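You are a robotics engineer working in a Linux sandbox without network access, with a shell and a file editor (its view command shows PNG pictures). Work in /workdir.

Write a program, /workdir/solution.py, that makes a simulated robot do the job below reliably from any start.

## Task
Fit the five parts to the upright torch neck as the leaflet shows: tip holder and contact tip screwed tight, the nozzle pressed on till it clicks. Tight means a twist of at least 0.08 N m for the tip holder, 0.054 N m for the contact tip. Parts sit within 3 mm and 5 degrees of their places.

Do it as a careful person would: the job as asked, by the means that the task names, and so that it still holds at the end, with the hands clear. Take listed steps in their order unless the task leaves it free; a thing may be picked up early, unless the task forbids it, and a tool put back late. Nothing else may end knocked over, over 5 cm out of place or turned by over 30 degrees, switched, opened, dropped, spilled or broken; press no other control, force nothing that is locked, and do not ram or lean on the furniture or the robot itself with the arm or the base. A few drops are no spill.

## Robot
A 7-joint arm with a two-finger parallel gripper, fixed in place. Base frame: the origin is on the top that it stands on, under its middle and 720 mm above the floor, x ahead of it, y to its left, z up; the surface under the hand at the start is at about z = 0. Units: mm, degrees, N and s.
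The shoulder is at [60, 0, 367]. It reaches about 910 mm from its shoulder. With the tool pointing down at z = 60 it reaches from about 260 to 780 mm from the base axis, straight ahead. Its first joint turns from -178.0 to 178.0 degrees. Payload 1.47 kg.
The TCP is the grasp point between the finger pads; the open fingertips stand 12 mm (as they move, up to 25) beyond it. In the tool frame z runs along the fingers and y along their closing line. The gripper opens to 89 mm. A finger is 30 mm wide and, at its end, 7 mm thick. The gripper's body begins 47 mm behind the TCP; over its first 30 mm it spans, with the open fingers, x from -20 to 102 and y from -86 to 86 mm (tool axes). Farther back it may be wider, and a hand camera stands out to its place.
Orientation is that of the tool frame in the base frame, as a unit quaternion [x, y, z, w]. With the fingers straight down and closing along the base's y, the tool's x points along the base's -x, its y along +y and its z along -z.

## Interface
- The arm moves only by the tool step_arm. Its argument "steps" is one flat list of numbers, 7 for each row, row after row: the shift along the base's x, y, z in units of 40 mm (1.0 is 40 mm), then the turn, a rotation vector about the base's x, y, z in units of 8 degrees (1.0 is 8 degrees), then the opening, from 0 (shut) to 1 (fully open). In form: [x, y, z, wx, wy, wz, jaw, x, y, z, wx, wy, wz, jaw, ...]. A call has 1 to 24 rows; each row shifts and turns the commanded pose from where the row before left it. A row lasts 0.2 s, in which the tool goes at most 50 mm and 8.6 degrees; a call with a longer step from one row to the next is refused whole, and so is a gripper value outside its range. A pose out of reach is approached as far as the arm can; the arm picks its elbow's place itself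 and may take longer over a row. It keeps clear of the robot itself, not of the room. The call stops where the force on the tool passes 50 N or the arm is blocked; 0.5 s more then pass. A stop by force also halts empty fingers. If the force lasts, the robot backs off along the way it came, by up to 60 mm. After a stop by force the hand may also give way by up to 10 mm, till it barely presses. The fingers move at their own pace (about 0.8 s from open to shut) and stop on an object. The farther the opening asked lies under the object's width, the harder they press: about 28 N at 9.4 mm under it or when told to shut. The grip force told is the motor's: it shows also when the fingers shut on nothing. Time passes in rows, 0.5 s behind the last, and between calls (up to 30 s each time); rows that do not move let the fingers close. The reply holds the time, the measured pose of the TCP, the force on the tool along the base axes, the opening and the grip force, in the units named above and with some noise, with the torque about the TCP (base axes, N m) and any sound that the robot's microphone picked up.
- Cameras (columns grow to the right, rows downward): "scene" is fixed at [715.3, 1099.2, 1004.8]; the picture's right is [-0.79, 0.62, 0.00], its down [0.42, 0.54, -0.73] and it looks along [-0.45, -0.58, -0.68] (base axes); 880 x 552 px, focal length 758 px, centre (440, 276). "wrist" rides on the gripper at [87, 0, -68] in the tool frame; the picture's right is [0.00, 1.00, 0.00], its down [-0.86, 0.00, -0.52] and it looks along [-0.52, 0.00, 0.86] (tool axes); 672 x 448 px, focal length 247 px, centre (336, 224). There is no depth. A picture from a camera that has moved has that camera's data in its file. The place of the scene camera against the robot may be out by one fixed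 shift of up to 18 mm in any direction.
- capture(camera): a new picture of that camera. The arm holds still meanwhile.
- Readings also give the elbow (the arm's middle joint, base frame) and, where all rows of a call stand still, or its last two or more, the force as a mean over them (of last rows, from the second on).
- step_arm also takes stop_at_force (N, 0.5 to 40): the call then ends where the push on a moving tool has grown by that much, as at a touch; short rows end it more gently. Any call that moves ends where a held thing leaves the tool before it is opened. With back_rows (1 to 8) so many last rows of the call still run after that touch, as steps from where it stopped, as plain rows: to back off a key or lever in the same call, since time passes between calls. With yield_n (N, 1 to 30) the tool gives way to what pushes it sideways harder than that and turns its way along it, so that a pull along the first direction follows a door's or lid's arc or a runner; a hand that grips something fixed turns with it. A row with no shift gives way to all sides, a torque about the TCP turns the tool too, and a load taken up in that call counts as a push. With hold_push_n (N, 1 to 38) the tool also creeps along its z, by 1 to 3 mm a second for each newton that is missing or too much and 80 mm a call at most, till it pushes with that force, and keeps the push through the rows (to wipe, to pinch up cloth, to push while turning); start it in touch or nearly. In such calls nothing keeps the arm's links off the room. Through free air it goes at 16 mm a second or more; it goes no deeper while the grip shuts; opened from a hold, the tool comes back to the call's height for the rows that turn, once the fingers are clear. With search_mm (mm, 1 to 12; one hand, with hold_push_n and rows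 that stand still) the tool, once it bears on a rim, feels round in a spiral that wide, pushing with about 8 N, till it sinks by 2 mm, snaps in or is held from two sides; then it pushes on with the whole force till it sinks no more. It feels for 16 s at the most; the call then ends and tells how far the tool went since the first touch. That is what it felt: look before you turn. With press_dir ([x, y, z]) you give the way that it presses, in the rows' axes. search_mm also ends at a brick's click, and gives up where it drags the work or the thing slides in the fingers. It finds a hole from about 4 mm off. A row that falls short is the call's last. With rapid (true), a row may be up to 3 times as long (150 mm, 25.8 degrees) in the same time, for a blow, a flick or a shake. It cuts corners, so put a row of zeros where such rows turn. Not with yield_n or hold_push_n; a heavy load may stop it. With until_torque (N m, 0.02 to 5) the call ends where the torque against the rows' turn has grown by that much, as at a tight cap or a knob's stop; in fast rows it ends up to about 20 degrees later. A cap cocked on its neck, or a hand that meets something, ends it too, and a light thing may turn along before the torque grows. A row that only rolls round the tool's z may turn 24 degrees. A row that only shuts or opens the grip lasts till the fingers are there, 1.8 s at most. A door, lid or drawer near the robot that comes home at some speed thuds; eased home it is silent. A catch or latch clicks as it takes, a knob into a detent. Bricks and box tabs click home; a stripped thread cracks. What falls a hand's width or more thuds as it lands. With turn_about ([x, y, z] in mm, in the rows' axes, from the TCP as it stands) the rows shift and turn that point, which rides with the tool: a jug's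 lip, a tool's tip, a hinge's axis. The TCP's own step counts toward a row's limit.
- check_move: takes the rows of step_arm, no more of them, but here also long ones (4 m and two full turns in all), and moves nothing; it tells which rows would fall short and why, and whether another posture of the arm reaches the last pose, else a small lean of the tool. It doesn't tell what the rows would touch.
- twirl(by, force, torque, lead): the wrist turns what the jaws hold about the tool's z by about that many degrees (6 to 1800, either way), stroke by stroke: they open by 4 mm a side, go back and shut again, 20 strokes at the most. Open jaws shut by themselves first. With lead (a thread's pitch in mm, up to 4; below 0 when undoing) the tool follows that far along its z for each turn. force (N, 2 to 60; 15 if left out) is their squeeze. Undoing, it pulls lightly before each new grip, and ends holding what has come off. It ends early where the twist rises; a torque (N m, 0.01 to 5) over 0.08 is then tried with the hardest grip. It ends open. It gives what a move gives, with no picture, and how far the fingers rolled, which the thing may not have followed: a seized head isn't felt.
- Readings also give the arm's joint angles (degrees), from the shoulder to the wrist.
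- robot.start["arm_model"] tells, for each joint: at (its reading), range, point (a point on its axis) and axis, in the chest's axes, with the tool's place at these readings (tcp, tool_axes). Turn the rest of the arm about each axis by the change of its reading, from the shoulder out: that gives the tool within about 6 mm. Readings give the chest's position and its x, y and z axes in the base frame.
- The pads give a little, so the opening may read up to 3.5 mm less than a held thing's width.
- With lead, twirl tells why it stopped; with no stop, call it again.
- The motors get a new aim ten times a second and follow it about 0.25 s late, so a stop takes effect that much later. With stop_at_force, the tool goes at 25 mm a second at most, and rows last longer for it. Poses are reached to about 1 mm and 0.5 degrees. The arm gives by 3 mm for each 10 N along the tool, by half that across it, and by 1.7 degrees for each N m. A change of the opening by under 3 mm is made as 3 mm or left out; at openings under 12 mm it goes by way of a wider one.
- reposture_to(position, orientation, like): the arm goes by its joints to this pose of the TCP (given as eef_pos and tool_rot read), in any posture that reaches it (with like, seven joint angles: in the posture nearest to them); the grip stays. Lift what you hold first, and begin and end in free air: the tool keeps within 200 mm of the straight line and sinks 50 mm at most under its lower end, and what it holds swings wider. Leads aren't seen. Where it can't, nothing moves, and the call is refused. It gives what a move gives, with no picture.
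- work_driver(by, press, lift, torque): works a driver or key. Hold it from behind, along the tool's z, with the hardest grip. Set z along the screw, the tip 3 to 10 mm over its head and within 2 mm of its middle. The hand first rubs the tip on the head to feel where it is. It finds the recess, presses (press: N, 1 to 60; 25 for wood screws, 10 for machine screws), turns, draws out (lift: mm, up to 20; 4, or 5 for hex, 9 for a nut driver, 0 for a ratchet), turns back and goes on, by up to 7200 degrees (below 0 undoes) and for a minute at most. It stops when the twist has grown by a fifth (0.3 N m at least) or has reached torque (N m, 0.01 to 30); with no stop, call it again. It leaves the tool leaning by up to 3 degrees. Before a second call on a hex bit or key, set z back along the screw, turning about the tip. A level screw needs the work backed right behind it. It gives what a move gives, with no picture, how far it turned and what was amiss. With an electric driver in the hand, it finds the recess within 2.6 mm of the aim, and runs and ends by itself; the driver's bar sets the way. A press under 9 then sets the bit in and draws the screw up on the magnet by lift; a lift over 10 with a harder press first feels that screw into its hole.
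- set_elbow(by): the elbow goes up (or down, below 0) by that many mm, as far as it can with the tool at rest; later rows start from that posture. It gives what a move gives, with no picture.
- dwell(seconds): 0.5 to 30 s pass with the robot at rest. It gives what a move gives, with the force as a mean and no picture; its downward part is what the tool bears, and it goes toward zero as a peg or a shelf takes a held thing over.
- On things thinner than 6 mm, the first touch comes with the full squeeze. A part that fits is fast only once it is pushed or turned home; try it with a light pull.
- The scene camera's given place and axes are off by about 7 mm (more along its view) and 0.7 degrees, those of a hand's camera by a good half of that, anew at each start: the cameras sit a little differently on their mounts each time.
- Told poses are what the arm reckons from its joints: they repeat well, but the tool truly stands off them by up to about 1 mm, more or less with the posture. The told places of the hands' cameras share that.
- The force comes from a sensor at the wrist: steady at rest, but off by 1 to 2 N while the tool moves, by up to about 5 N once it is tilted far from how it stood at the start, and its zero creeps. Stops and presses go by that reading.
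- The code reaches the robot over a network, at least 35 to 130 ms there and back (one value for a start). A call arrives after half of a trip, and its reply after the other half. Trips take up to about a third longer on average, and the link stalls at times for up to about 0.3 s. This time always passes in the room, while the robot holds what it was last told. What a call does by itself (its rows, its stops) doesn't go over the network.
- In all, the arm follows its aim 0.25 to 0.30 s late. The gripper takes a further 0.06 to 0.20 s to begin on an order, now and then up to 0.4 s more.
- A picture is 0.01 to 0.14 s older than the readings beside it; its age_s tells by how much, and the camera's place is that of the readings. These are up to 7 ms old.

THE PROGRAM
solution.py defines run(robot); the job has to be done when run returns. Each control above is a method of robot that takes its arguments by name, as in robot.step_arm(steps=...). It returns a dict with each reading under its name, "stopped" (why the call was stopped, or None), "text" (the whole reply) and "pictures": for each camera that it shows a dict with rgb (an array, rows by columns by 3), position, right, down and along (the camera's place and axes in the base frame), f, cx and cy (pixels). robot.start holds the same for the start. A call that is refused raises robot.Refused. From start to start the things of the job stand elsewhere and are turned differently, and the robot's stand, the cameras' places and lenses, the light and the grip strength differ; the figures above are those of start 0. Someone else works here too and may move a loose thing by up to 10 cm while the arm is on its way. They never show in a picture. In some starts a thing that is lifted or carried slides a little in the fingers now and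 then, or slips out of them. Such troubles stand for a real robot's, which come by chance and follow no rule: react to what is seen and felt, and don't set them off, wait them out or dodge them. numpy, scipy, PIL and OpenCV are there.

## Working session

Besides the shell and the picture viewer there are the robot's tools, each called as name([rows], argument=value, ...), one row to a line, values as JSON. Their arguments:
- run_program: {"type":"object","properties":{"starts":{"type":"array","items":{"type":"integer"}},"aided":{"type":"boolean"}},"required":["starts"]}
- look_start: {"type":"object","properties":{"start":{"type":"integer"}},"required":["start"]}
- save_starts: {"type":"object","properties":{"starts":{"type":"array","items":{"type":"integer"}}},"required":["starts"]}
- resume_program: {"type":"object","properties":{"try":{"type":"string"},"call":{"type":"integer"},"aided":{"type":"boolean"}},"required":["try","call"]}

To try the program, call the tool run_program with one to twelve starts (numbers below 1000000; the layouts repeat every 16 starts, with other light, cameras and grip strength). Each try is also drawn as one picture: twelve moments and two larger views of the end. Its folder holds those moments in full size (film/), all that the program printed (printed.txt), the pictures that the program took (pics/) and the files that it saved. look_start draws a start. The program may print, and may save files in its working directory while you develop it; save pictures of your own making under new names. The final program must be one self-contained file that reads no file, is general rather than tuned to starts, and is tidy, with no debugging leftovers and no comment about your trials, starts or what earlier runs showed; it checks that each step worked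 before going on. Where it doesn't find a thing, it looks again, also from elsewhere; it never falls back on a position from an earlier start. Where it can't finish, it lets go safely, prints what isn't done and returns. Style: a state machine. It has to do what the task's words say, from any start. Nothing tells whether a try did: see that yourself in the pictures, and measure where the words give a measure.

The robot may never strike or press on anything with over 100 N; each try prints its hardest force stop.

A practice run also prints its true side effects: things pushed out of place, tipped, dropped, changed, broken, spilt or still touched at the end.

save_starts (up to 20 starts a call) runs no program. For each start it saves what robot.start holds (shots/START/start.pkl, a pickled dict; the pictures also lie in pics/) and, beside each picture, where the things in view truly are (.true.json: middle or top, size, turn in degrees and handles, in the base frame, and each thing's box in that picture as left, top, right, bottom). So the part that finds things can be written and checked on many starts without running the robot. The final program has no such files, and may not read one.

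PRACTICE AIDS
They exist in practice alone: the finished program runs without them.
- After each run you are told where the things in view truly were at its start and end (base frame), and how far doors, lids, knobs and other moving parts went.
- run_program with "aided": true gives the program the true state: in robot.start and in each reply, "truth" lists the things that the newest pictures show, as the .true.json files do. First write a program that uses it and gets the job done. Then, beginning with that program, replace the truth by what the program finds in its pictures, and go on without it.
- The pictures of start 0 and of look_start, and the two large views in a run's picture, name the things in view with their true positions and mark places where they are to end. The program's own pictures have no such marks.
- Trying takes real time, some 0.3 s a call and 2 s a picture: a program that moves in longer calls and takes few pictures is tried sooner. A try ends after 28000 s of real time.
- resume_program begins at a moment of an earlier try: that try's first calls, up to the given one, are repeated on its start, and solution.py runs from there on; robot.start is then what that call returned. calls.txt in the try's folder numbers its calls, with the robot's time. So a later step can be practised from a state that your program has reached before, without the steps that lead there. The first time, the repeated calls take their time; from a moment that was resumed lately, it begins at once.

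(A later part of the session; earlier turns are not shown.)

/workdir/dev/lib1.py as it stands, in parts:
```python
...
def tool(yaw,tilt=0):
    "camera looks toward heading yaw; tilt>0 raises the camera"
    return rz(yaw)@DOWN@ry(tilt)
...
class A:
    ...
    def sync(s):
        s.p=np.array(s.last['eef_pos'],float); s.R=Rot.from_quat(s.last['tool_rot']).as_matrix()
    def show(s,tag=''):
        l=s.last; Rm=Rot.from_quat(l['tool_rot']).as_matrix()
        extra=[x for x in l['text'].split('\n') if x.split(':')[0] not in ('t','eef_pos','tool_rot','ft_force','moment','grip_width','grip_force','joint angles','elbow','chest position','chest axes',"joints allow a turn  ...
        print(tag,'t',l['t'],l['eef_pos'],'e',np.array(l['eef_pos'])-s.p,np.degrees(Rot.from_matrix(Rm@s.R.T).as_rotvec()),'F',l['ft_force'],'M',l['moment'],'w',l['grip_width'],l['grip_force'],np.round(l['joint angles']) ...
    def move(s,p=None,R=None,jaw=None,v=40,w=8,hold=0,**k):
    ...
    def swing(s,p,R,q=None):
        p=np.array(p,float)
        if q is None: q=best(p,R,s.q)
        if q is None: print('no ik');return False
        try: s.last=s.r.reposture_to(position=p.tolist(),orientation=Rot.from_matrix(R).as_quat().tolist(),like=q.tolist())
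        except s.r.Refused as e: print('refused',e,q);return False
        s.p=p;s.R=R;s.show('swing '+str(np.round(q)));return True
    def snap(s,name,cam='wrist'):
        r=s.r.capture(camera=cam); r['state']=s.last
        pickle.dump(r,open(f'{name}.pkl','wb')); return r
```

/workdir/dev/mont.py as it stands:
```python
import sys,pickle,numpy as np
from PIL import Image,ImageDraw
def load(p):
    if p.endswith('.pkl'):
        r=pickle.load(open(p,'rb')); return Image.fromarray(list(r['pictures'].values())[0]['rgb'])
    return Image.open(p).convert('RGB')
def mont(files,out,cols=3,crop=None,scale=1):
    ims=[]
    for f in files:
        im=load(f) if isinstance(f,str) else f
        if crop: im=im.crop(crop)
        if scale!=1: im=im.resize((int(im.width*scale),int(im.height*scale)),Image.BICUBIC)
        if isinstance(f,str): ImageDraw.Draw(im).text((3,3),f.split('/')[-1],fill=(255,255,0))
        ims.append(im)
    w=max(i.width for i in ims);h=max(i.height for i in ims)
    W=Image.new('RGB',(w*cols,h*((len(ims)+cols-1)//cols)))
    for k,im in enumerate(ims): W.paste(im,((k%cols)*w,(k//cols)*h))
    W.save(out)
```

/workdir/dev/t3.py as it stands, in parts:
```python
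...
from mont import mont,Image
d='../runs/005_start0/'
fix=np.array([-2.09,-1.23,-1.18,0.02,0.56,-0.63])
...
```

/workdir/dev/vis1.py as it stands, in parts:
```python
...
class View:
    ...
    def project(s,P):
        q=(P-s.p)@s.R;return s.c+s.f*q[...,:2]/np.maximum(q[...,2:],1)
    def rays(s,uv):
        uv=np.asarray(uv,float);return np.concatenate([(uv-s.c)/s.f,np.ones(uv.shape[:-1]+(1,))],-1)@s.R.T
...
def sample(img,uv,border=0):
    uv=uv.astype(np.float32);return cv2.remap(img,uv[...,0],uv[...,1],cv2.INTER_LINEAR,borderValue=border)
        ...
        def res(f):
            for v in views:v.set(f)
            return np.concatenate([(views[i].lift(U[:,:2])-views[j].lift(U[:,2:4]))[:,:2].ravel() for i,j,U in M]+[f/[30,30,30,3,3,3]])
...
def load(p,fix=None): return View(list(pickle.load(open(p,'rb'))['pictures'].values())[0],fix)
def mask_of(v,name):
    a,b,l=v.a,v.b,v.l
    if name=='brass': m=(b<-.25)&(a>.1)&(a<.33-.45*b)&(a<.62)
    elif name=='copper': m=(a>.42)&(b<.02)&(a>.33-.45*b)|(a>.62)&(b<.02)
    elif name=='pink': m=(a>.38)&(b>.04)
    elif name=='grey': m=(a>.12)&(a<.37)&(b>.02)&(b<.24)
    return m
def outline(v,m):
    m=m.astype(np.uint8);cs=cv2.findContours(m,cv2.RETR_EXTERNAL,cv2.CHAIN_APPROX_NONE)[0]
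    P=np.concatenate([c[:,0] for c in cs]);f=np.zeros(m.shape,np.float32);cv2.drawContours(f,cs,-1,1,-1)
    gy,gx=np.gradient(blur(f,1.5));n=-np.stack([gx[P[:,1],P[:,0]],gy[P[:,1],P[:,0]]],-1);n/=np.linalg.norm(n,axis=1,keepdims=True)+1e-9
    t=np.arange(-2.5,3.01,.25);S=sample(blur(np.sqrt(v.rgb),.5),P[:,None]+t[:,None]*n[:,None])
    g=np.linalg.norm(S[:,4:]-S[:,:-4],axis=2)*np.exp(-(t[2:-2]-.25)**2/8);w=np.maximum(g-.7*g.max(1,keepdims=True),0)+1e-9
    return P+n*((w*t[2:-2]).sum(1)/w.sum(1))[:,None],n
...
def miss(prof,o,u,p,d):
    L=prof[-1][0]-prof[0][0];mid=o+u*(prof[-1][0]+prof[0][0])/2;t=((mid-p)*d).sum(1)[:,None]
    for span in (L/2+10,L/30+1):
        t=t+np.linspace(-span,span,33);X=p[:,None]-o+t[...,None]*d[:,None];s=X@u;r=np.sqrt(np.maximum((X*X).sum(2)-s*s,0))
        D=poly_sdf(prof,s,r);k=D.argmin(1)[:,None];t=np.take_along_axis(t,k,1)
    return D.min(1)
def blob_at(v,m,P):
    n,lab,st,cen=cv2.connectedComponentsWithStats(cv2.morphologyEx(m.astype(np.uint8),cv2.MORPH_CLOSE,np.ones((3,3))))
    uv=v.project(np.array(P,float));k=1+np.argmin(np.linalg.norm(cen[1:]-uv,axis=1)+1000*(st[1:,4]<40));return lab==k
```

View /tmp/a.png

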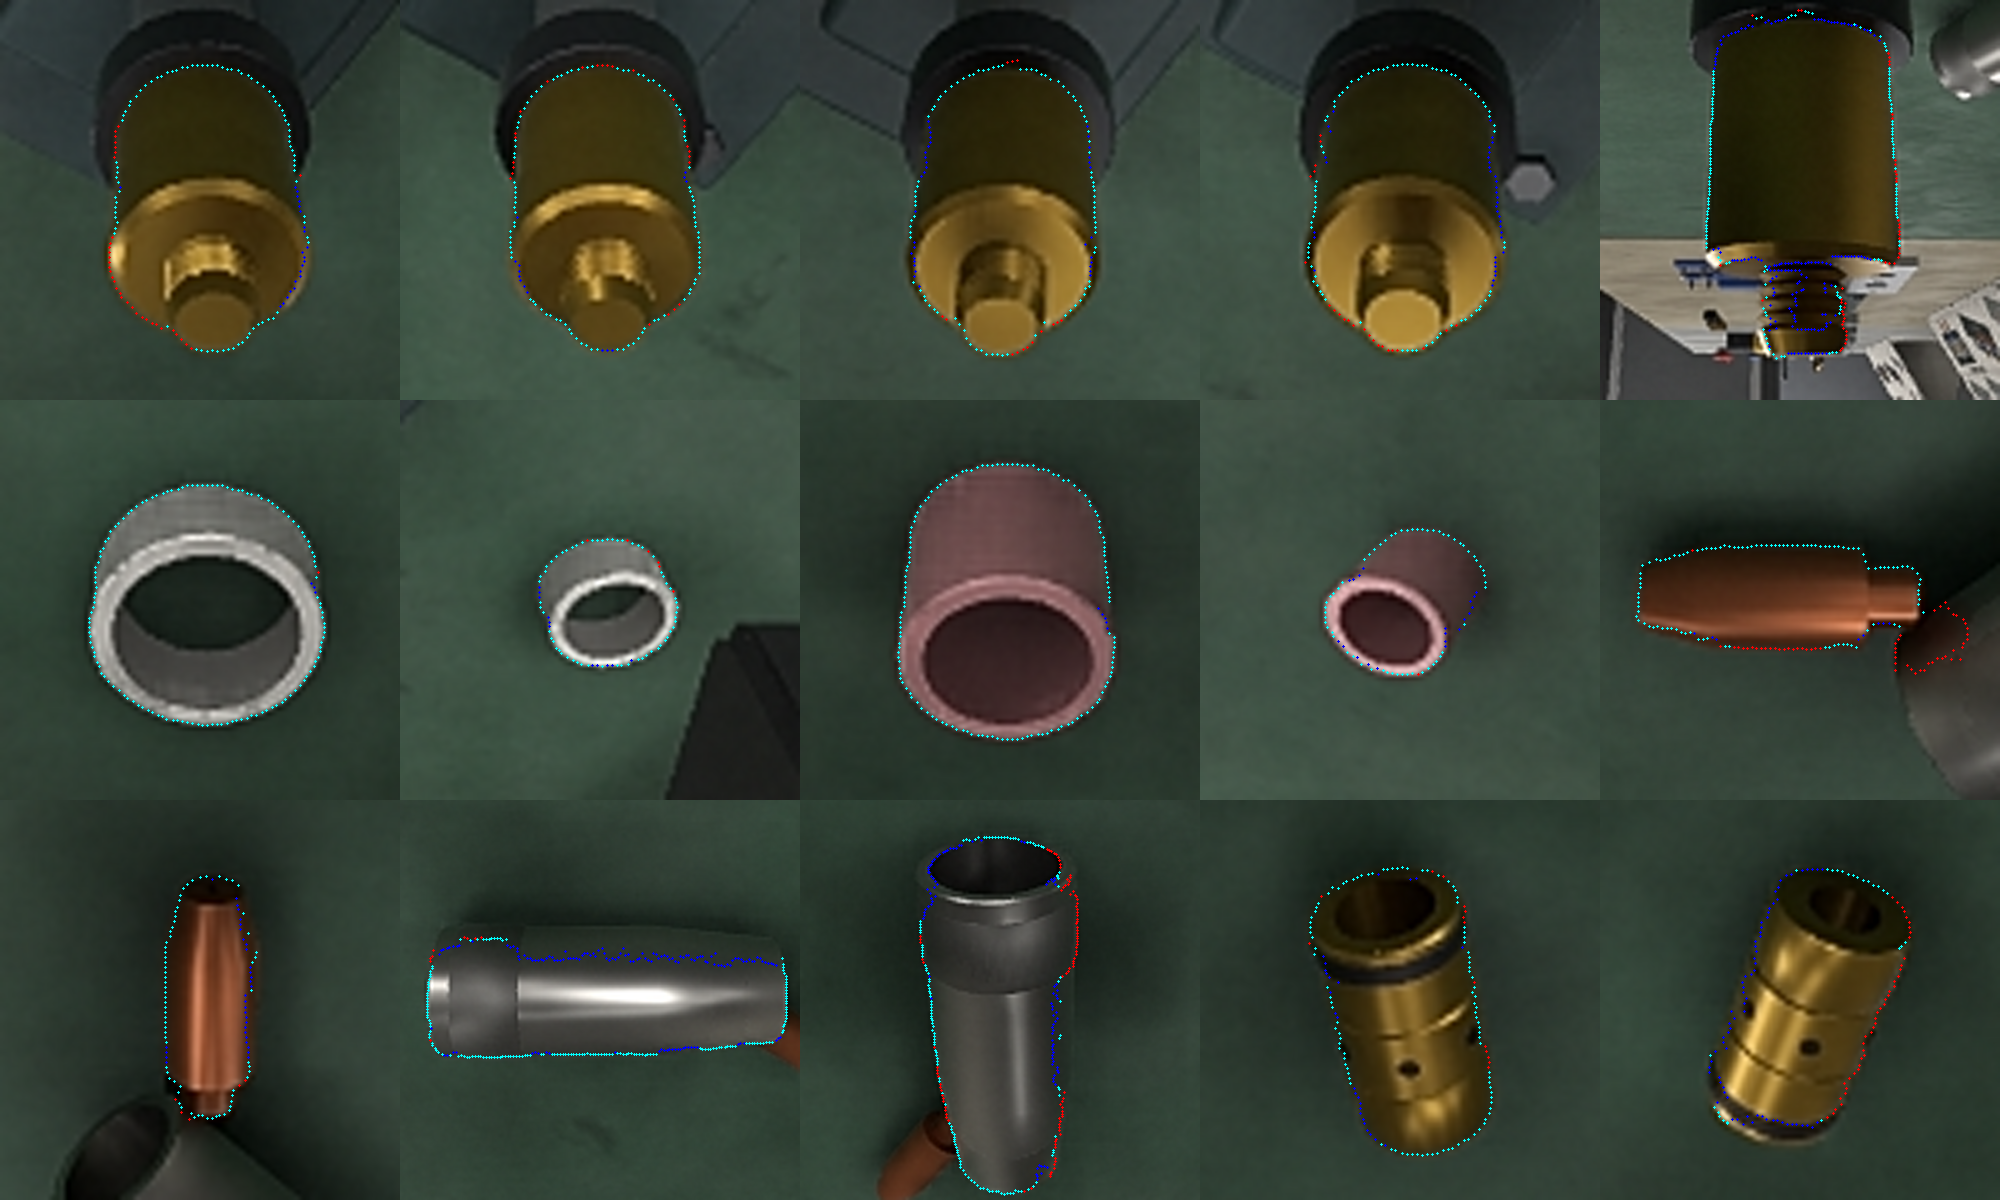

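```bash
cd /workdir/dev; cat > t4.py <<'E'
from vis1 import *
from mont import mont,Image
d='../runs/005_start0/'
ims=[]
for n in 'noz1 noz2 tip1 hold1 cal150_45'.split():
    v=load(d+n+'.pkl');s=np.s_[170:330,256:416]
    for k in range(3):
        if k==0:im=v.rgb[s]*1.5
        elif k==1:im=np.repeat((v.a[s]*600+60)[...,None],3,2)
        else:im=np.repeat((v.b[s]*500+150)[...,None],3,2)
        ims.append(Image.fromarray(im.clip(0,255).astype(np.uint8)))
mont([ims[3*i+k] for k in range(3) for i in range(5)],'/tmp/a.png',5,scale=2.5)
E
python3 t4.py
```

```text
(no output)
```

View /tmp/a.png

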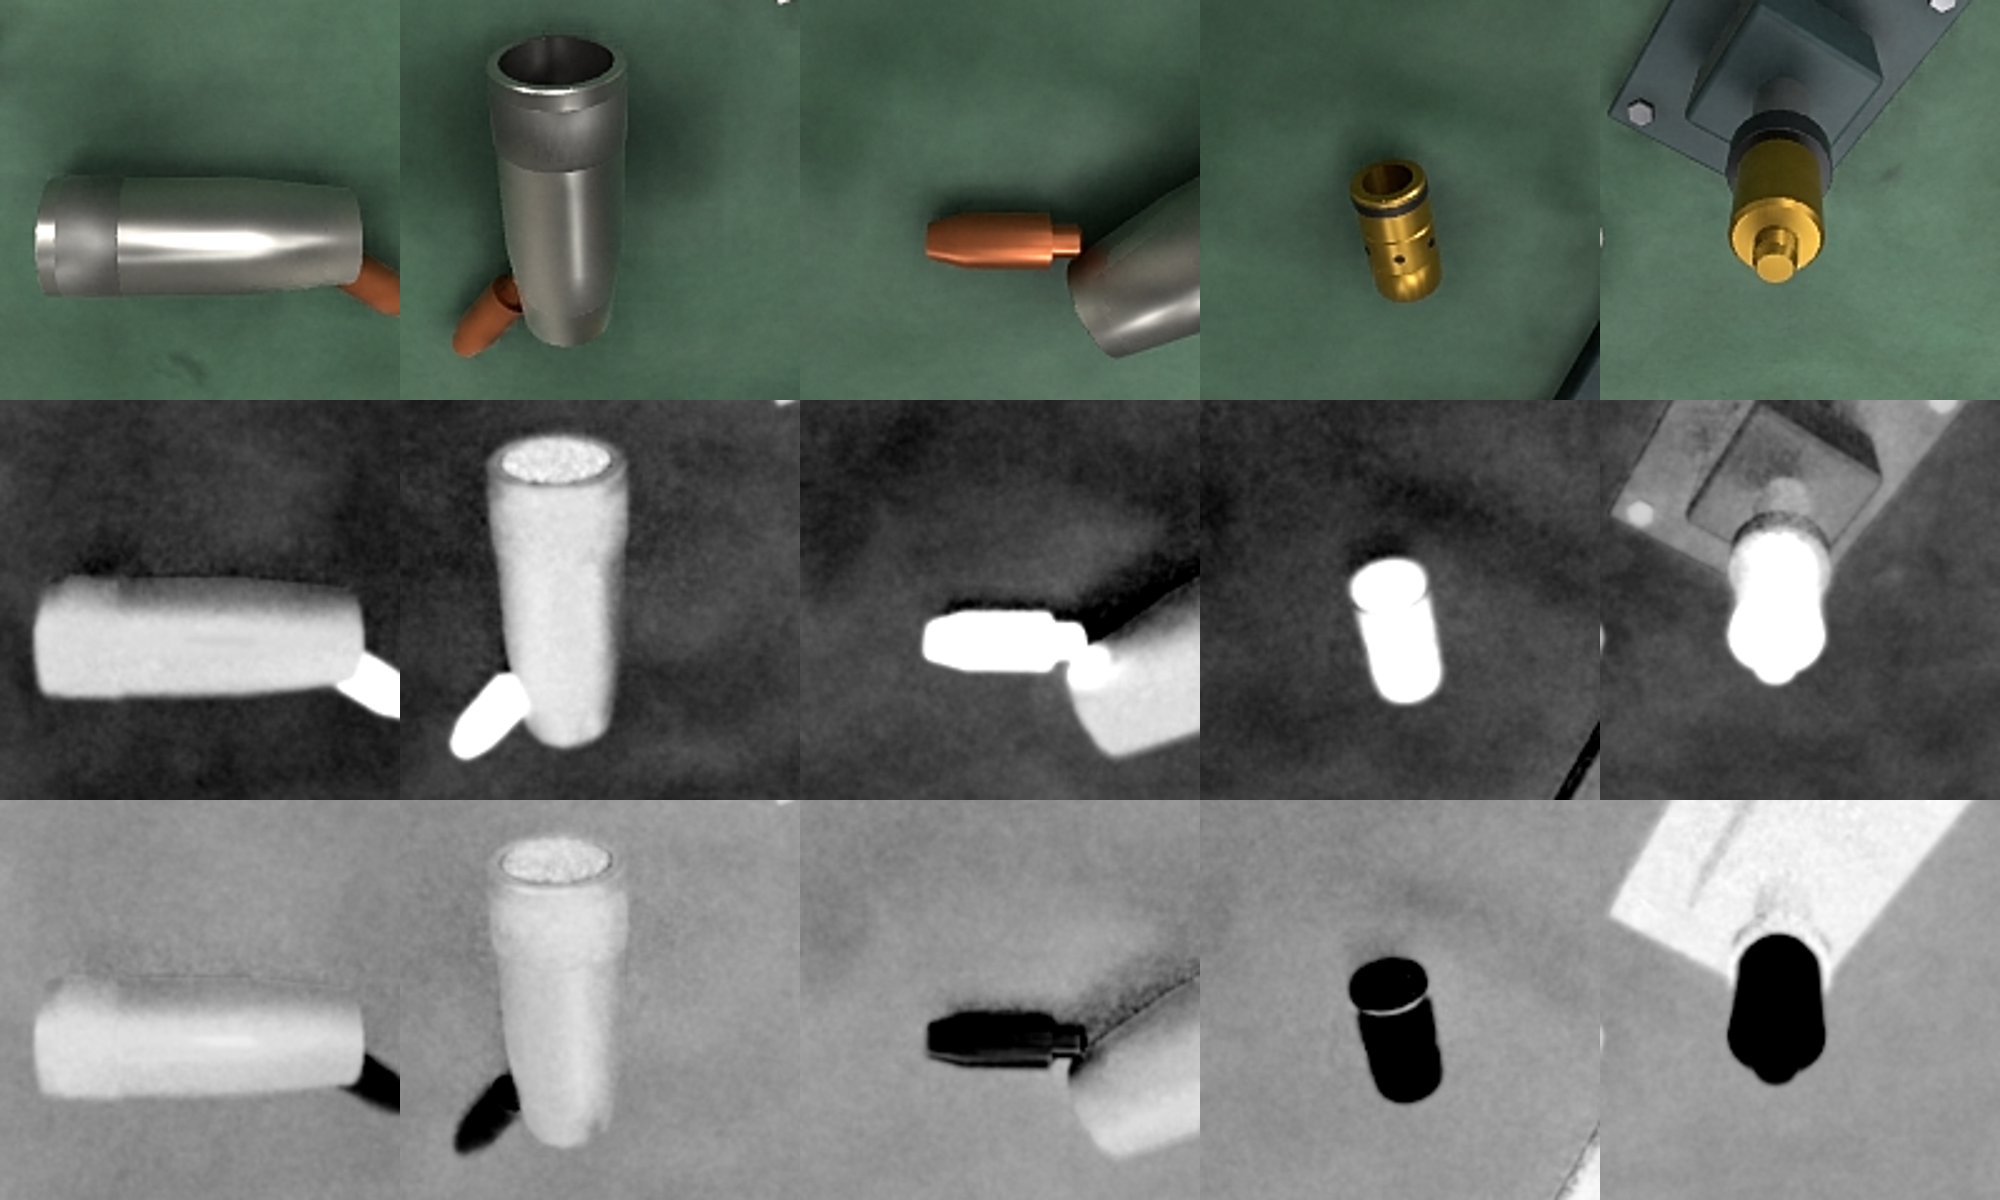

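```bash
cd /workdir/dev; cat >> vis1.py <<'E'
def frame(u):
    a=np.cross(u,[1,0,0] if abs(u[0])<.7 else [0,1,0]);a/=np.linalg.norm(a);return a,np.cross(u,a)
def pieces(prof,o,u,n=40):
    a,b=frame(u);t=np.linspace(0,2*np.pi,n,endpoint=False)[:,None];C=np.cos(t)*a+np.sin(t)*b
    rings=[o+s*u+r*C for s,r in prof];return [np.r_[A,B] for A,B in zip(rings[:-1],rings[1:])]
def border(v,solids):
    uv=[v.project(P) for P in solids];lo=np.floor(np.concatenate(uv).min(0))-2;hi=np.concatenate(uv).max(0)+3
    m=np.zeros(((hi-lo)*4).astype(int)[::-1],np.uint8)
    for q in uv: cv2.fillConvexPoly(m,cv2.convexHull(np.round((q-lo)*4).astype(np.int32)),1)
    c=max(cv2.findContours(m,cv2.RETR_EXTERNAL,cv2.CHAIN_APPROX_NONE)[0],key=len)[:,0]/4+lo
    t=np.roll(c,-5,0)-np.roll(c,5,0);n=np.stack([-t[:,1],t[:,0]],1);n/=np.linalg.norm(n,axis=1,keepdims=True)
    k=max(4,len(c)//110);return c[::k],n[::k]
def edges(v,c,n):
    t=np.arange(-3.5,3.51,.25);tan=n[:,::-1]*[1,-1]
    S=sum(sample(v.rgb,(c+k*tan)[:,None]+t[:,None]*n[:,None]) for k in (-1,0,1))/3
    S=np.concatenate([S,np.full(S.shape[:2]+(1,),8.)],2)
    F,B=S[:,:5].mean(1),S[:,-5:].mean(1)
    w=B-F*((B*F).sum(1)/(F*F).sum(1))[:,None];g=(w*w).sum(1)
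    al=np.clip((S*w[:,None]).sum(2)/(g[:,None]+1e-6),-.3,1.3)[:,4:-4]
    cum=np.cumsum(al-.5,1);k=np.clip(cum.argmin(1),0,al.shape[1]-2);i=np.arange(len(c))
    a0,a1=al[i,k],al[i,k+1];pos=t[4:-4][k]+.25*np.clip((.5-a0)/np.maximum(a1-a0,1e-6),0,1)
    return c+n*pos[:,None],(np.sqrt(g)>2.5)&(abs(pos)<2.2)
def refine(model,x,views,rounds=4,step=1e-4):
    for _ in range(rounds):
        prof,o,u=model(x);E=[];p=[];D=[]
        for v in views:
            e,ok=edges(v,*border(v,pieces(prof,o,u)));e=e[ok];r=v.rays(e)
            E.append(e);D.append(r/np.linalg.norm(r,axis=1,keepdims=True));p.append(np.tile(v.p,(len(e),1)))
        p=np.concatenate(p);D=np.concatenate(D)
        r=least_squares(lambda y:np.r_[miss(*model(x+y-100),p,D),(y-100)*.1],np.full(len(x),100.),loss='cauchy',f_scale=.25,diff_step=5e-4,max_nfev=12);x=x+r.x-100
    return x,E,r.fun[:-len(x)]
E
cat > t5.py <<'E'
from vis1 import *
from mont import mont,Image
d='../runs/005_start0/'
fix=np.array([-1.9,-1.3,-0.75,0.02,0.46,-0.42])
V=[load(d+f'cal{h}_{k}.pkl',fix) for h in (260,150) for k in (-135,-45,45,135)]+[load(d+n+'.pkl',fix) for n in ('tip1','noz1','noz2','diff1','ring1','hold1','tip2')]
ims=[]
def draw(views,E,res):
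    k=0
    for v,e in zip(views,E):
        c=e.mean(0).astype(int);h=int(max(40,np.ptp(e,axis=0).max()/2+8));z=200/h
        im=cv2.resize(cv2.getRectSubPix(v.rgb,(2*h,2*h),(c[0]-.5,c[1]-.5)),(400,400),interpolation=cv2.INTER_CUBIC).clip(0,255).astype(np.uint8)
        for q,r in zip(e,res[k:]): cv2.circle(im,tuple(np.round((q-c+h+.5)*z-.5).astype(int).tolist()),1,(0,255,255) if abs(r)<.2 else (255,0,0) if r>0 else (0,0,255),-1)
        k+=len(e);ims.append(Image.fromarray(im))
Z=np.array([0,0,1.])
def U(a):return np.array([np.cos(np.radians(a)),np.sin(np.radians(a)),0])
def go(name,model,x,S):
    t=time.time();x,E,res=refine(model,np.array(x,float),S);print(name,x,np.median(abs(res)),time.time()-t);draw(S,E,res)
neck=lambda x:([(x[2],x[3]),(x[4]-1,x[3]),(x[4],x[3]-1),(x[4]+.01,x[5]),(x[6]-1.5,x[5]),(x[6],x[5]-1)],np.r_[x[:2],0],Z)
go('neck',neck,[151.6,416.4,85,11,110,4.7,121],V[4:8])
go('neck',neck,[151.6,416.4,85,11,110,4.7,121],[load('../runs/004_start0/neckside.pkl',fix)])
cyl=lambda x:([(0,x[2]),(x[3],x[2])],np.r_[x[:2],0],Z)
go('ring',cyl,[118.8,286.8,14,12],[V[12],V[5]])
go('diff',cyl,[244.8,525,11,20],[V[11],V[7]])
go('tip',lambda x:([(0,x[4]),(x[5],x[4]),(x[5]+.01,x[6]),(x[7],x[6]),(x[8],x[9])],x[:3],U(x[3])),[39.4,540,6,205.6,3.5,6.4,6,23,33,3.5],[V[8],V[14]])
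go('noz',lambda x:([(0,x[4]-1),(1,x[4]),(x[5],x[4]),(x[6],x[7])],x[:3],U(x[3])),[79,596,14,243.5,14,45,72,11],[V[9],V[10]])
go('hold',lambda x:([(0,x[4]-.5),(.5,x[4]),(x[5]-.5,x[4]),(x[5],x[4]-.5)],x[:3],U(x[3])),[43,456.4,8,293,8,28],[V[13],load('../runs/004_start0/holder.pkl',fix)])
mont(ims,'/tmp/a.png',5)
# rectified views for inner sizes
ims=[]
def rect(v,C,z,h,e1=np.array([1.,0,0]),e2=np.array([0,1.,0])):
    g=np.linspace(-h,h,500);X,Y=np.meshgrid(g,g);P=np.r_[C,z]+X[...,None]*e1+Y[...,None]*e2
    uv=v.project(P).astype(np.float32);im=np.clip(cv2.remap(v.rgb,uv[...,0],uv[...,1],cv2.INTER_CUBIC)*1.4,0,255).astype(np.uint8)
    st=5 if h<40 else 10
    for k in np.arange(-(h//st)*st,h+1,st):
        i=int(round((k+h)/(2*h)*499));im[i,::5]=(255,255,0) if k==0 else (255,0,0);im[::5,i]=(255,255,0) if k==0 else (255,0,0)
    ims.append(Image.fromarray(im))
rect(V[12],[118.8,286.8],12,16);rect(V[11],[244.8,525],20,16)
b=load('../runs/004_start0/block.pkl',fix)
for z in (10,):rect(b,[142,608],z,32);rect(V[5],[142,608],z,32);rect(V[4],[142,608],z,32)
rect(V[6],[151.6,416.4],6,70);rect(V[4],[151.6,416.4],42,35)
s=load('../runs/004_start0/neckside.pkl',fix);rect(s,[151.6,416.4],90,35,e2=-Z)
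mont(ims,'/tmp/b.png',4)
E
python3 t5.py
```

```text
neck [151.75 416.39  82.57  10.63 111.28   4.67 119.89] 0.22312533052665612 0.5657315254211426
neck [151.48 414.29  85.58  10.58 111.75   4.43 120.34] 0.06621282566020723 0.14551877975463867
ring [118.77 286.83  14.    12.31] 0.07590262483097376 0.11411714553833008
diff [244.94 525.1   11.13  20.2 ] 0.08233137332992513 0.12523984909057617
tip [ 39.58 540.53   6.33 205.79   3.67   6.26   5.9   24.75  33.03   3.84] 0.06390859291143336 0.30738043785095215
noz [ 80.33 595.1   13.32 242.91  13.88  44.58  72.12  11.04] 0.13843554340318726 0.31255531311035156
hold [ 42.25 456.84   9.06 293.02   7.36  29.21] 0.2330662383006894 0.301816463470459
```

View /tmp/a.png

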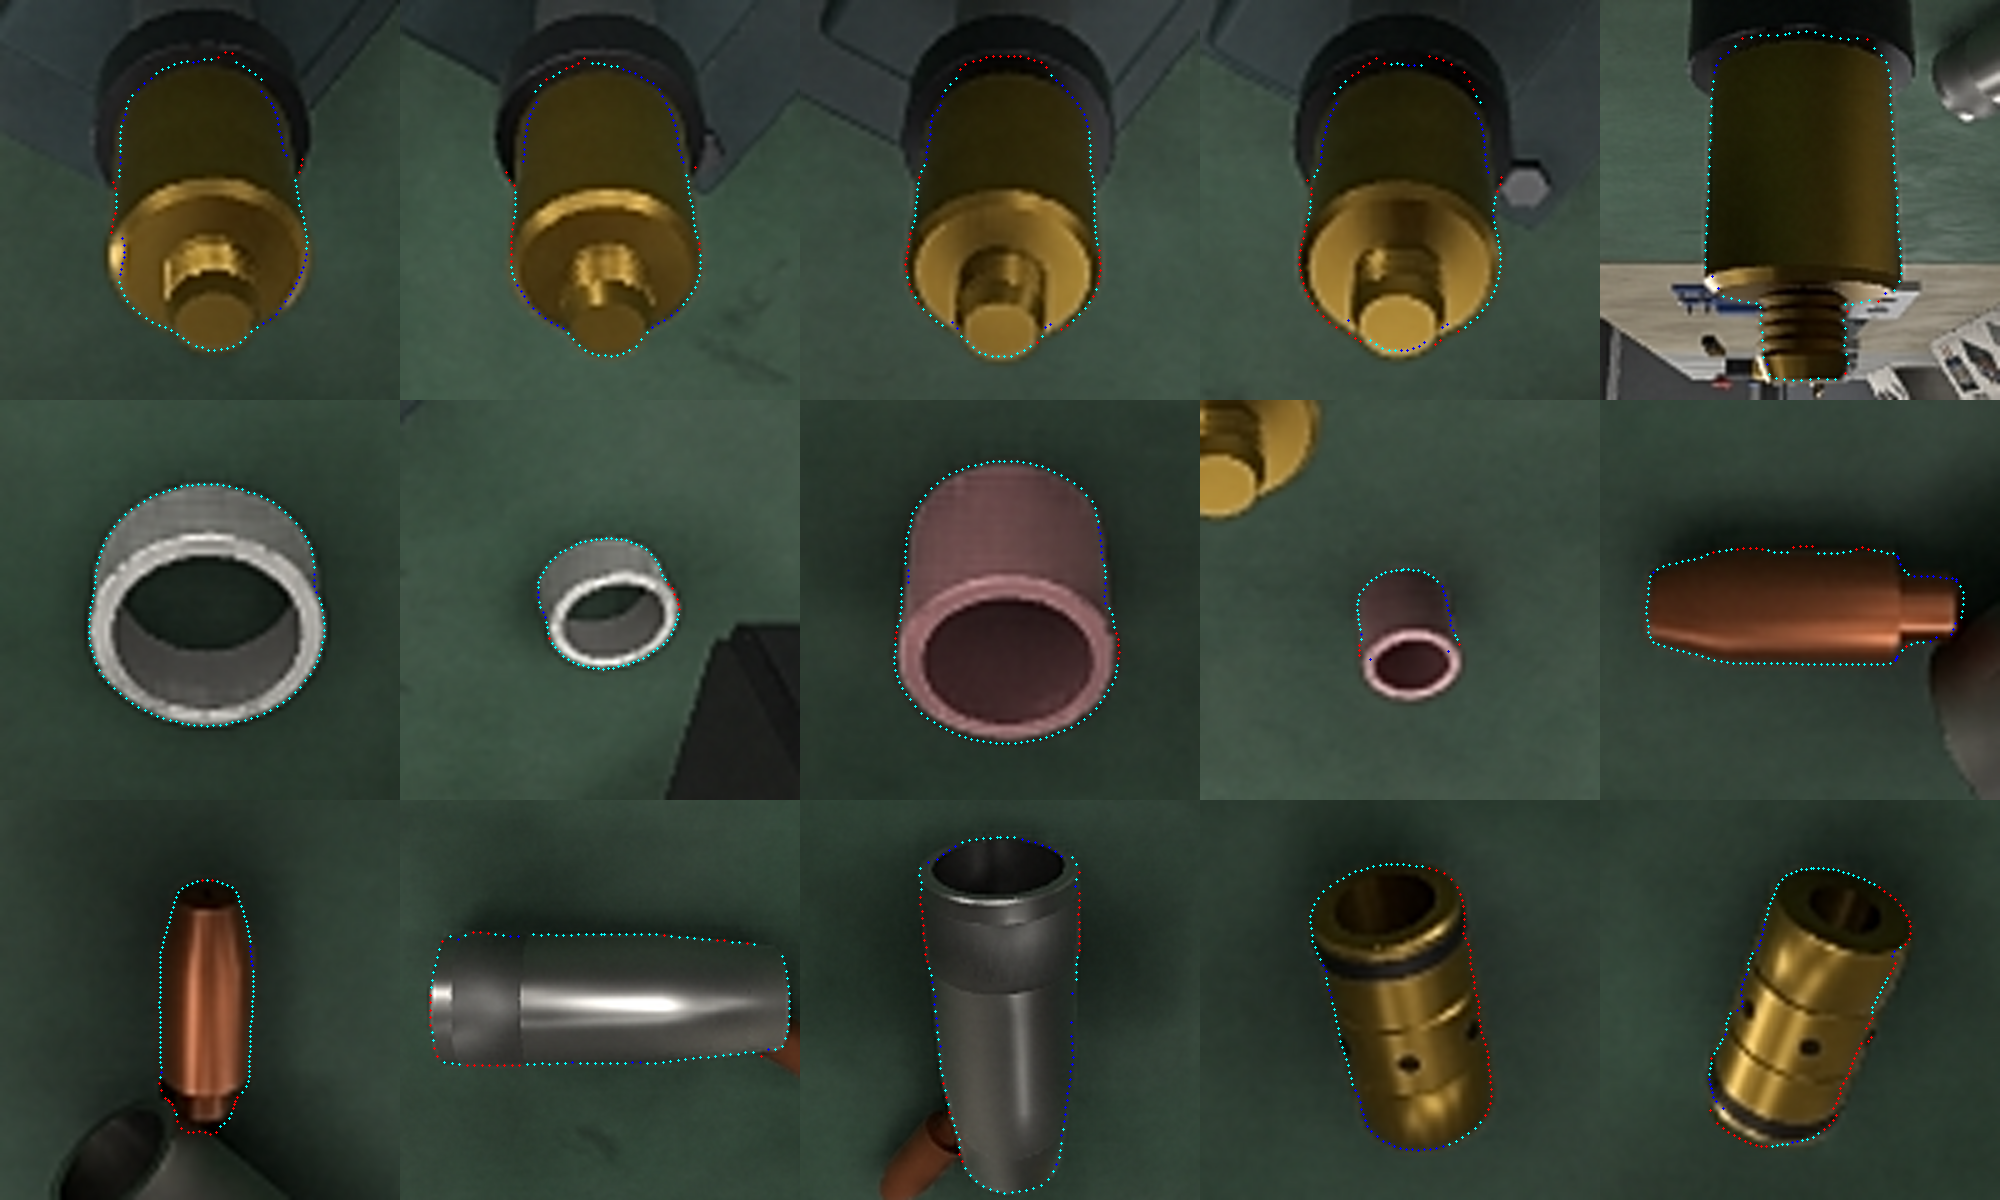

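View /tmp/b.png

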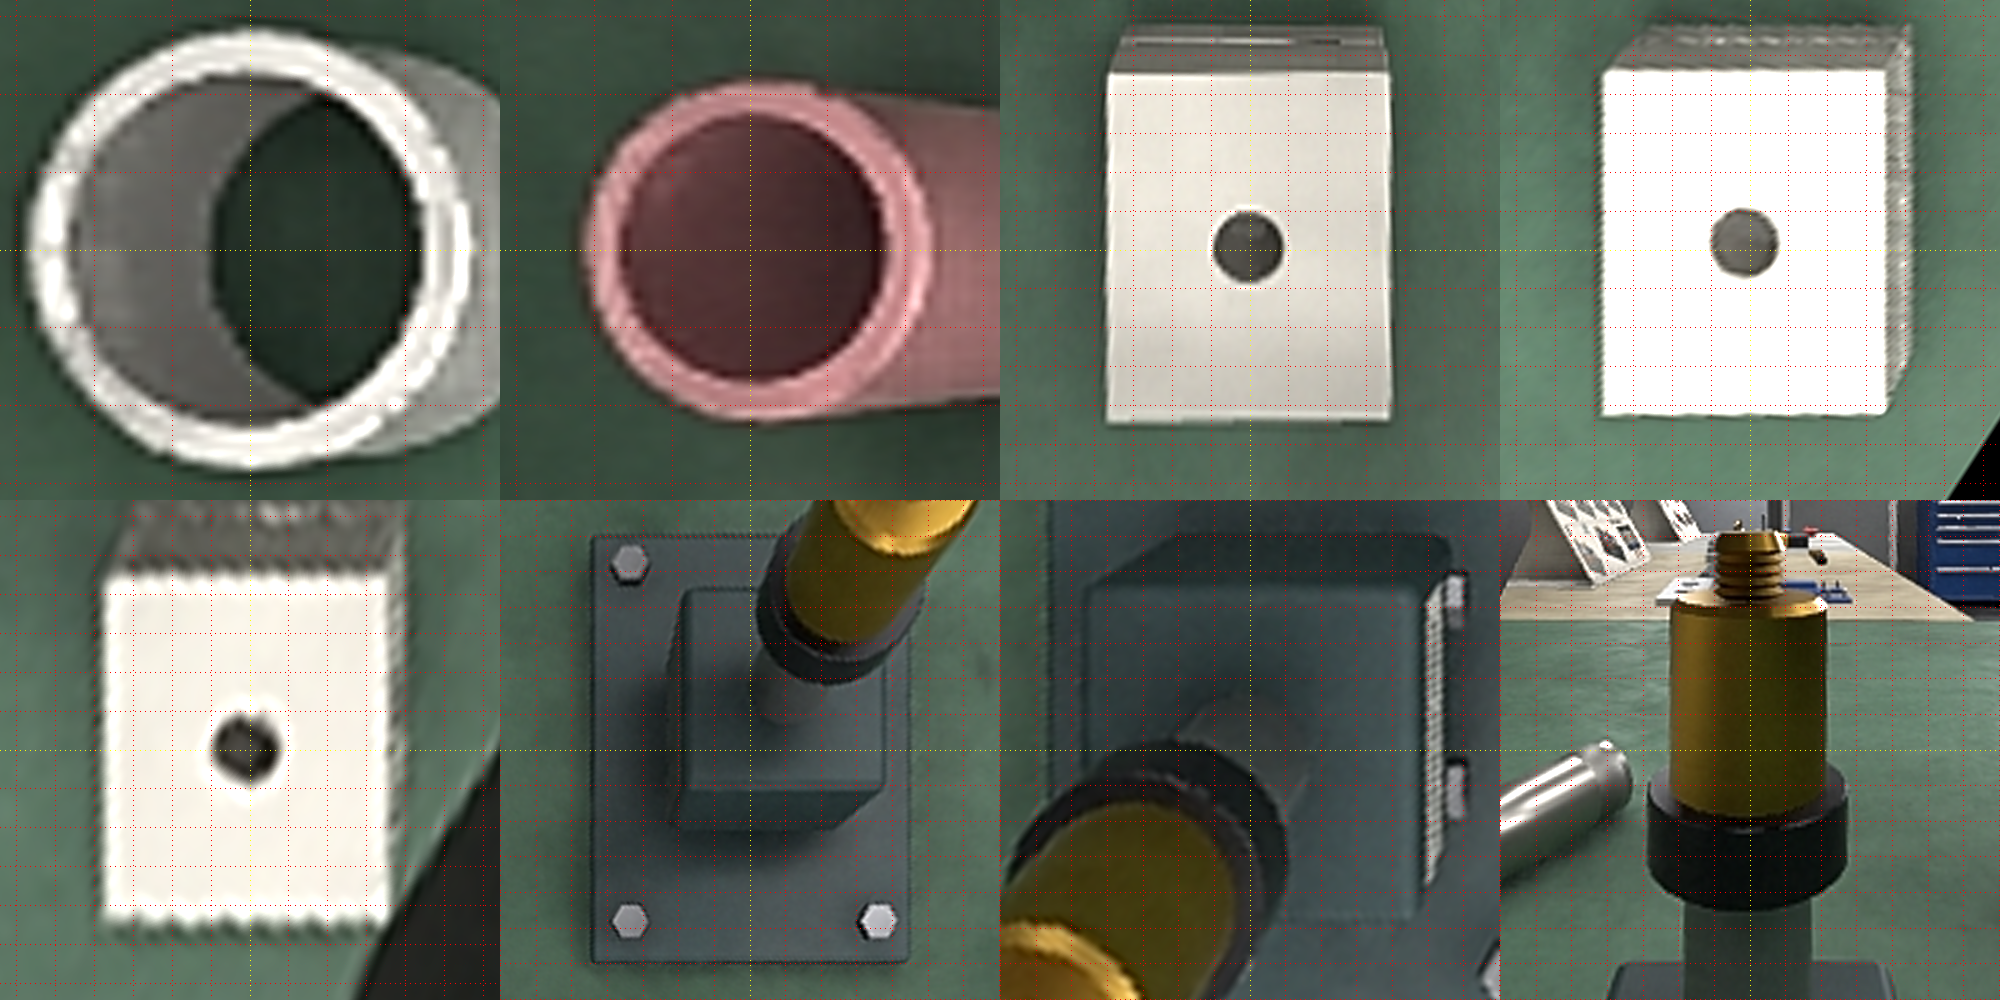

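```bash
cd /workdir/dev; cat > exp_common.py <<'E'
Z=np.array([0,0,1.])
def U(a,e=0):
    a,e=np.radians([a,e]);return np.array([np.cos(a)*np.cos(e),np.sin(a)*np.cos(e),np.sin(e)])
PROF={'ring':[(0,14),(12,14)],'diff':[(0,11),(20,11)],'hold':[(0,7.4),(.5,7.9),(27.5,7.9),(28,7.4)],
 'tip':[(0,3.6),(6.2,3.6),(6.21,5.9),(24.5,5.9),(33,3.8)],'noz':[(0,13),(1,14),(44,14),(72,11)]}
FIX=np.array([-1.9,-1.3,-0.75,0.02,0.46,-0.42])
N=np.array([151.7,416.4,0]);B=np.array([141.7,607.6,0])
cnt=[0]
def look(a,name):
    cnt[0]+=1;return View(a.snap(f'{cnt[0]:02d}_{name}')['pictures']['wrist'],FIX)
def coarse(v,name,model,x):
    col={'ring':'grey','noz':'grey','diff':'pink','hold':'brass','tip':'copper'}[name]
    prof,o,u=model(np.array(x,float));m=cv2.morphologyEx(mask_of(v,col).astype(np.uint8),cv2.MORPH_CLOSE,np.ones((5,5)))
    e,_=outline(v,blob_at(v,m,o+u*prof[-1][0]/2));D=v.rays(e);D/=np.linalg.norm(D,axis=1,keepdims=True);p=np.tile(v.p,(len(e),1))
    r=least_squares(lambda y:miss(*model(x+y-100),p,D),np.full(len(x),100.),loss='soft_l1',f_scale=.5,diff_step=5e-4)
    x,E,res=refine(model,x+r.x-100,[v]);print('fit',name,x,'res %.2f'%np.median(abs(res)));return x
def standing(v,name,xy,z=0):
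    return np.r_[coarse(v,name,lambda x:(PROF[name],np.r_[x,z],Z),np.array(xy[:2],float)),z]
def lying(v,name,o,az):
    r=max(q[1] for q in PROF[name]);x=coarse(v,name,lambda x:(PROF[name],np.r_[x[:2],r],U(x[2])),np.array([o[0],o[1],az],float));return np.r_[x[:2],r],x[2]
def inhand(a,name,o,u):
    v=look(a,'in_'+name);l=a.last;p=np.array(l['eef_pos']);R=Rot.from_quat(l['tool_rot']).as_matrix()
    ang=np.degrees(np.arctan2(u[0],-u[2]))
    model=lambda x:(PROF[name],p+R@x[:3],R@np.array([np.sin(np.radians(x[3])),0,-np.cos(np.radians(x[3]))]))
    x,E,res=refine(model,np.r_[o,ang],[v]);print('inhand',name,np.r_[o,ang],'->',x,'res %.2f'%np.median(abs(res)),len(res))
def grip(a,w=0):
    a.move(jaw=w);a.move(hold=1);a.show('grip')
def touch(a,p,f=3,v=1):
    a.move(p,v=v,stop_at_force=f);a.show('touch')
def call(a,fn,**k):
    a.last=getattr(a.r,fn)(**k);a.sync();a.show(fn+str(k))
E
cat lib1.py vis1.py exp_common.py > ../solution.py; cat >> ../solution.py <<'E'
def run(robot):
    a=A(robot)
    a.swing([119,287,150],tool(200));a.move([119,287,75],jaw=45,hold=2)
    o=standing(look(a,'ring'),'ring',[119,287])
    a.move(o+[0,0,27],v=20,hold=1);a.show();grip(a)
    a.move(o+[0,0,160],hold=1);inhand(a,'ring',[0,0,27],[0,0,-1])
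    a.move(N+[0,0,160],hold=1);look(a,'over');a.move(N+[0,0,142],v=10,hold=1);a.show()
    touch(a,N+[0,0,125]);touch(a,N+[0,0,110]);look(a,'ringon')
    a.move(jaw=42);a.move(hold=1);a.show();a.move(N+[0,0,170]);look(a,'ringdone')
    a.move([49,442,170],tool(293));a.move([49,442,70],jaw=34,hold=2)
    o,az=lying(look(a,'hold'),'hold',[43,456],293)
    a.move(o+U(az)*14+[0,0,19],tool(az),v=20,hold=1);a.show();grip(a)
    a.move(a.p+[0,0,140],hold=1);a.show()
    S=np.array([280,400,0.]);a.move(S+[0,0,167],tool(311));a.move(S+[0,0,32],hold=1);touch(a,S+[0,0,24],v=.7)
    a.move(jaw=40);a.move(hold=1);a.move(S+[0,0,70],hold=2)
    o,az=lying(look(a,'hold'),'hold',S-U(311)*14,311)
    R=tool(az,60);C=o+U(az)*18;C[2]=1.5;P=C+15*R[:,0]-25*R[:,2]
    a.swing(P+[0,0,60],R);a.move(P+[0,0,15],hold=2);o2,az2=lying(look(a,'hold'),'hold',o,az)
    touch(a,P,v=2);a.move(hold=1);look(a,'pre');grip(a);ot=R.T@(o-P);ut=R.T@U(az)
    a.move(P+[0,0,60],hold=1);inhand(a,'hold',ot,ut)
    R2=tool(az,-30);P2=S-R2@ot
    a.swing(P2+[0,0,50],R2);a.move(P2+[0,0,6],hold=2);inhand(a,'hold',ot,ut)
    touch(a,P2-[0,0,3],v=.5);a.move(hold=2);a.show();look(a,'stood')
    a.move(jaw=40);a.move(hold=1);a.show();look(a,'released');a.move(a.p+[0,0,50])
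    a.swing(S+[0,0,70],tool(260));a.move(hold=2);o=standing(look(a,'hold'),'hold',S)
    a.move(o+[0,0,35],v=20,hold=1);grip(a);a.move(o+[0,0,170],hold=1);inhand(a,'hold',[0,0,35],[0,0,-1])
    a.move(N+[0,0,170],hold=1);look(a,'over');a.move(N+[0,0,160],v=10,hold=1);a.show()
    touch(a,N+[0,0,143],v=.5);a.move(hold=2);a.show();look(a,'onstud')
    call(a,'twirl',by=720,force=20,torque=.12,lead=1.5);look(a,'tw1')
    call(a,'twirl',by=1440,force=20,torque=.12,lead=1.5);look(a,'tw2')
    a.jaw=40/89;a.move(a.p+[0,0,30],hold=1);look(a,'done')
E
```

```text
(no output)
```

run_program(starts=[0], aided=true)

```text
start 0: the program ran to its end; ended at 171 s after 72 calls; force stops 0; side effects: none; picture: runs/006_start0/film.png
truly, at the start (base frame, mm): insulating ring middle [119.0, 285.0, 6.0], turned 78.0 degrees; gas diffuser middle [245.0, 523.0, 10.0], turned -129.0 degrees; tip holder middle [49.0, 442.0, 8.0], turned 113.0 degrees; contact tip middle [25.0, 532.0, 6.0], turned 116.0 degrees; gas nozzle middle [72.0, 557.0, 14.0], turned -28.0 degrees
truly, at the end (base frame, mm): insulating ring middle [211.0, 292.0, 6.0], turned 70.0 degrees; gas diffuser middle [245.0, 523.0, 10.0], turned -129.0 degrees; tip holder middle [152.0, 415.0, 125.0], turned 167.0 degrees; contact tip middle [25.0, 532.0, 6.0], turned 116.0 degrees; gas nozzle middle [72.0, 557.0, 14.0], turned -28.0 degrees; leaflet middle [-219.0, 374.0, 133.0], turned 80.0 degrees
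now lies on the row's line, as far along as the tool got ["stopped in row 18: the force on the tool changed by as much as was asked; the commanded pose now lies on the row's line, as far along as the tool got"]
 t 65.3 [267.4, 414.2, 30.0] e [0. 0. 0.] [0. 0. 0.] F [-0.6, 0.0, 0.1] M [-0.03, -0.08, 0.03] w 16.1 28.0 [ 73  42   0 111 -34  49 -30]  ['mean force: [-0.65, 0.1, 0.12]']
 t 67.7 [267.4, 414.1, 29.9] e [ 0.  -0.1 -0.1] [0. 0. 0.] F [-0.6, 0.1, -0.1] M [-0.01, -0.07, 0.03] w 39.9 0.1 [ 73  42   0 111 -35  49 -30]  ['mean force: [-0.61, 0.15, -0.13]']
swing [ 61.  27.   0. 131.  -1.  22. -18.] t 70.4 [279.7, 400.3, 69.9] e [-0.3  0.3 -0.1] [-0.15  0.18  0.02] F [0.1, 0.1, -0.4] M [0.0, 0.04, 0.02] w 39.9 0.1 [ 60  27   1 131  -1  23 -18]  
fit hold [279.83 400.85] res 0.21
grip t 75.6 [279.9, 400.6, 34.8] e [ 0.07 -0.25 -0.2 ] [ 0.16 -0.01  0.1 ] F [-0.3, 0.5, -0.2] M [-0.08, -0.02, 0.0] w 15.7 28.4 [ 60  33   1 130  -2  18 -18]  ['mean force: [-0.15, 0.45, -0.2]']
inhand hold [ 0.  0. 35.  0.] -> [ 3.49 -0.07 30.42  6.54] res 0.20 128
 t 80.4 [151.6, 416.6, 159.8] e [-0.1  0.2 -0.2] [ 0.16 -0.01  0.1 ] F [0.5, -0.2, -0.5] M [0.02, 0.07, 0.01] w 15.7 28.1 [ 67   9  10 138  -3  34   0]  
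touch t 85.2 [152.1, 415.5, 150.5] e [0. 0. 0.] [0. 0. 0.] F [1.6, -1.1, -0.1] M [-0.05, 0.06, 0.0] w 15.7 28.3 [ 67  10  10 138  -3  32   0] stopped in row 21: the force on the tool changed by as much as was asked; the commanded pose now lies on the row's line, as far along as the tool got ["stopped in row 21: the force on the tool changed by as much as was asked; the commanded pose now lies on the row's line, as far along as the tool got"]
 t 86.4 [152.1, 415.5, 150.5] e [0. 0. 0.] [-0.09 -0.07 -0.  ] F [2.0, -1.3, -0.4] M [-0.07, 0.04, 0.02] w 15.7 27.5 [ 67  10  10 138  -3  32   0]  ['mean force: [1.97, -1.31, -0.21]']
twirl{'by': 720, 'force': 20, 'torque': 0.12, 'lead': 1.5} t 134.8 [151.9, 414.9, 147.0] e [0. 0. 0.] [0. 0. 0.] F [0.3, 0.4, -0.2] M [-0.06, 0.05, 0.0] w 24.8 0.0 [ 48  12  28 138 -11  32   6]  ['mean force: [0.3, 0.53, -0.11]', 'fingers rolled: 720.0', 'strokes: 6']
twirl{'by': 1440, 'force': 20, 'torque': 0.12, 'lead': 1.5} t 169.3 [152.1, 414.8, 145.4] e [0. 0. 0.] [0. 0. 0.] F [0.4, 0.3, -0.4] M [-0.06, 0.07, 0.01] w 24.8 0.0 [ 44  13  32 138 -13  32   3] the twist at the wrist rose to the torque asked for ['mean force: [0.27, 0.39, -0.39]', 'fingers rolled: 342.0', 'strokes: 5', 'stopped: the twist at the wrist rose to the torque asked for']
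```

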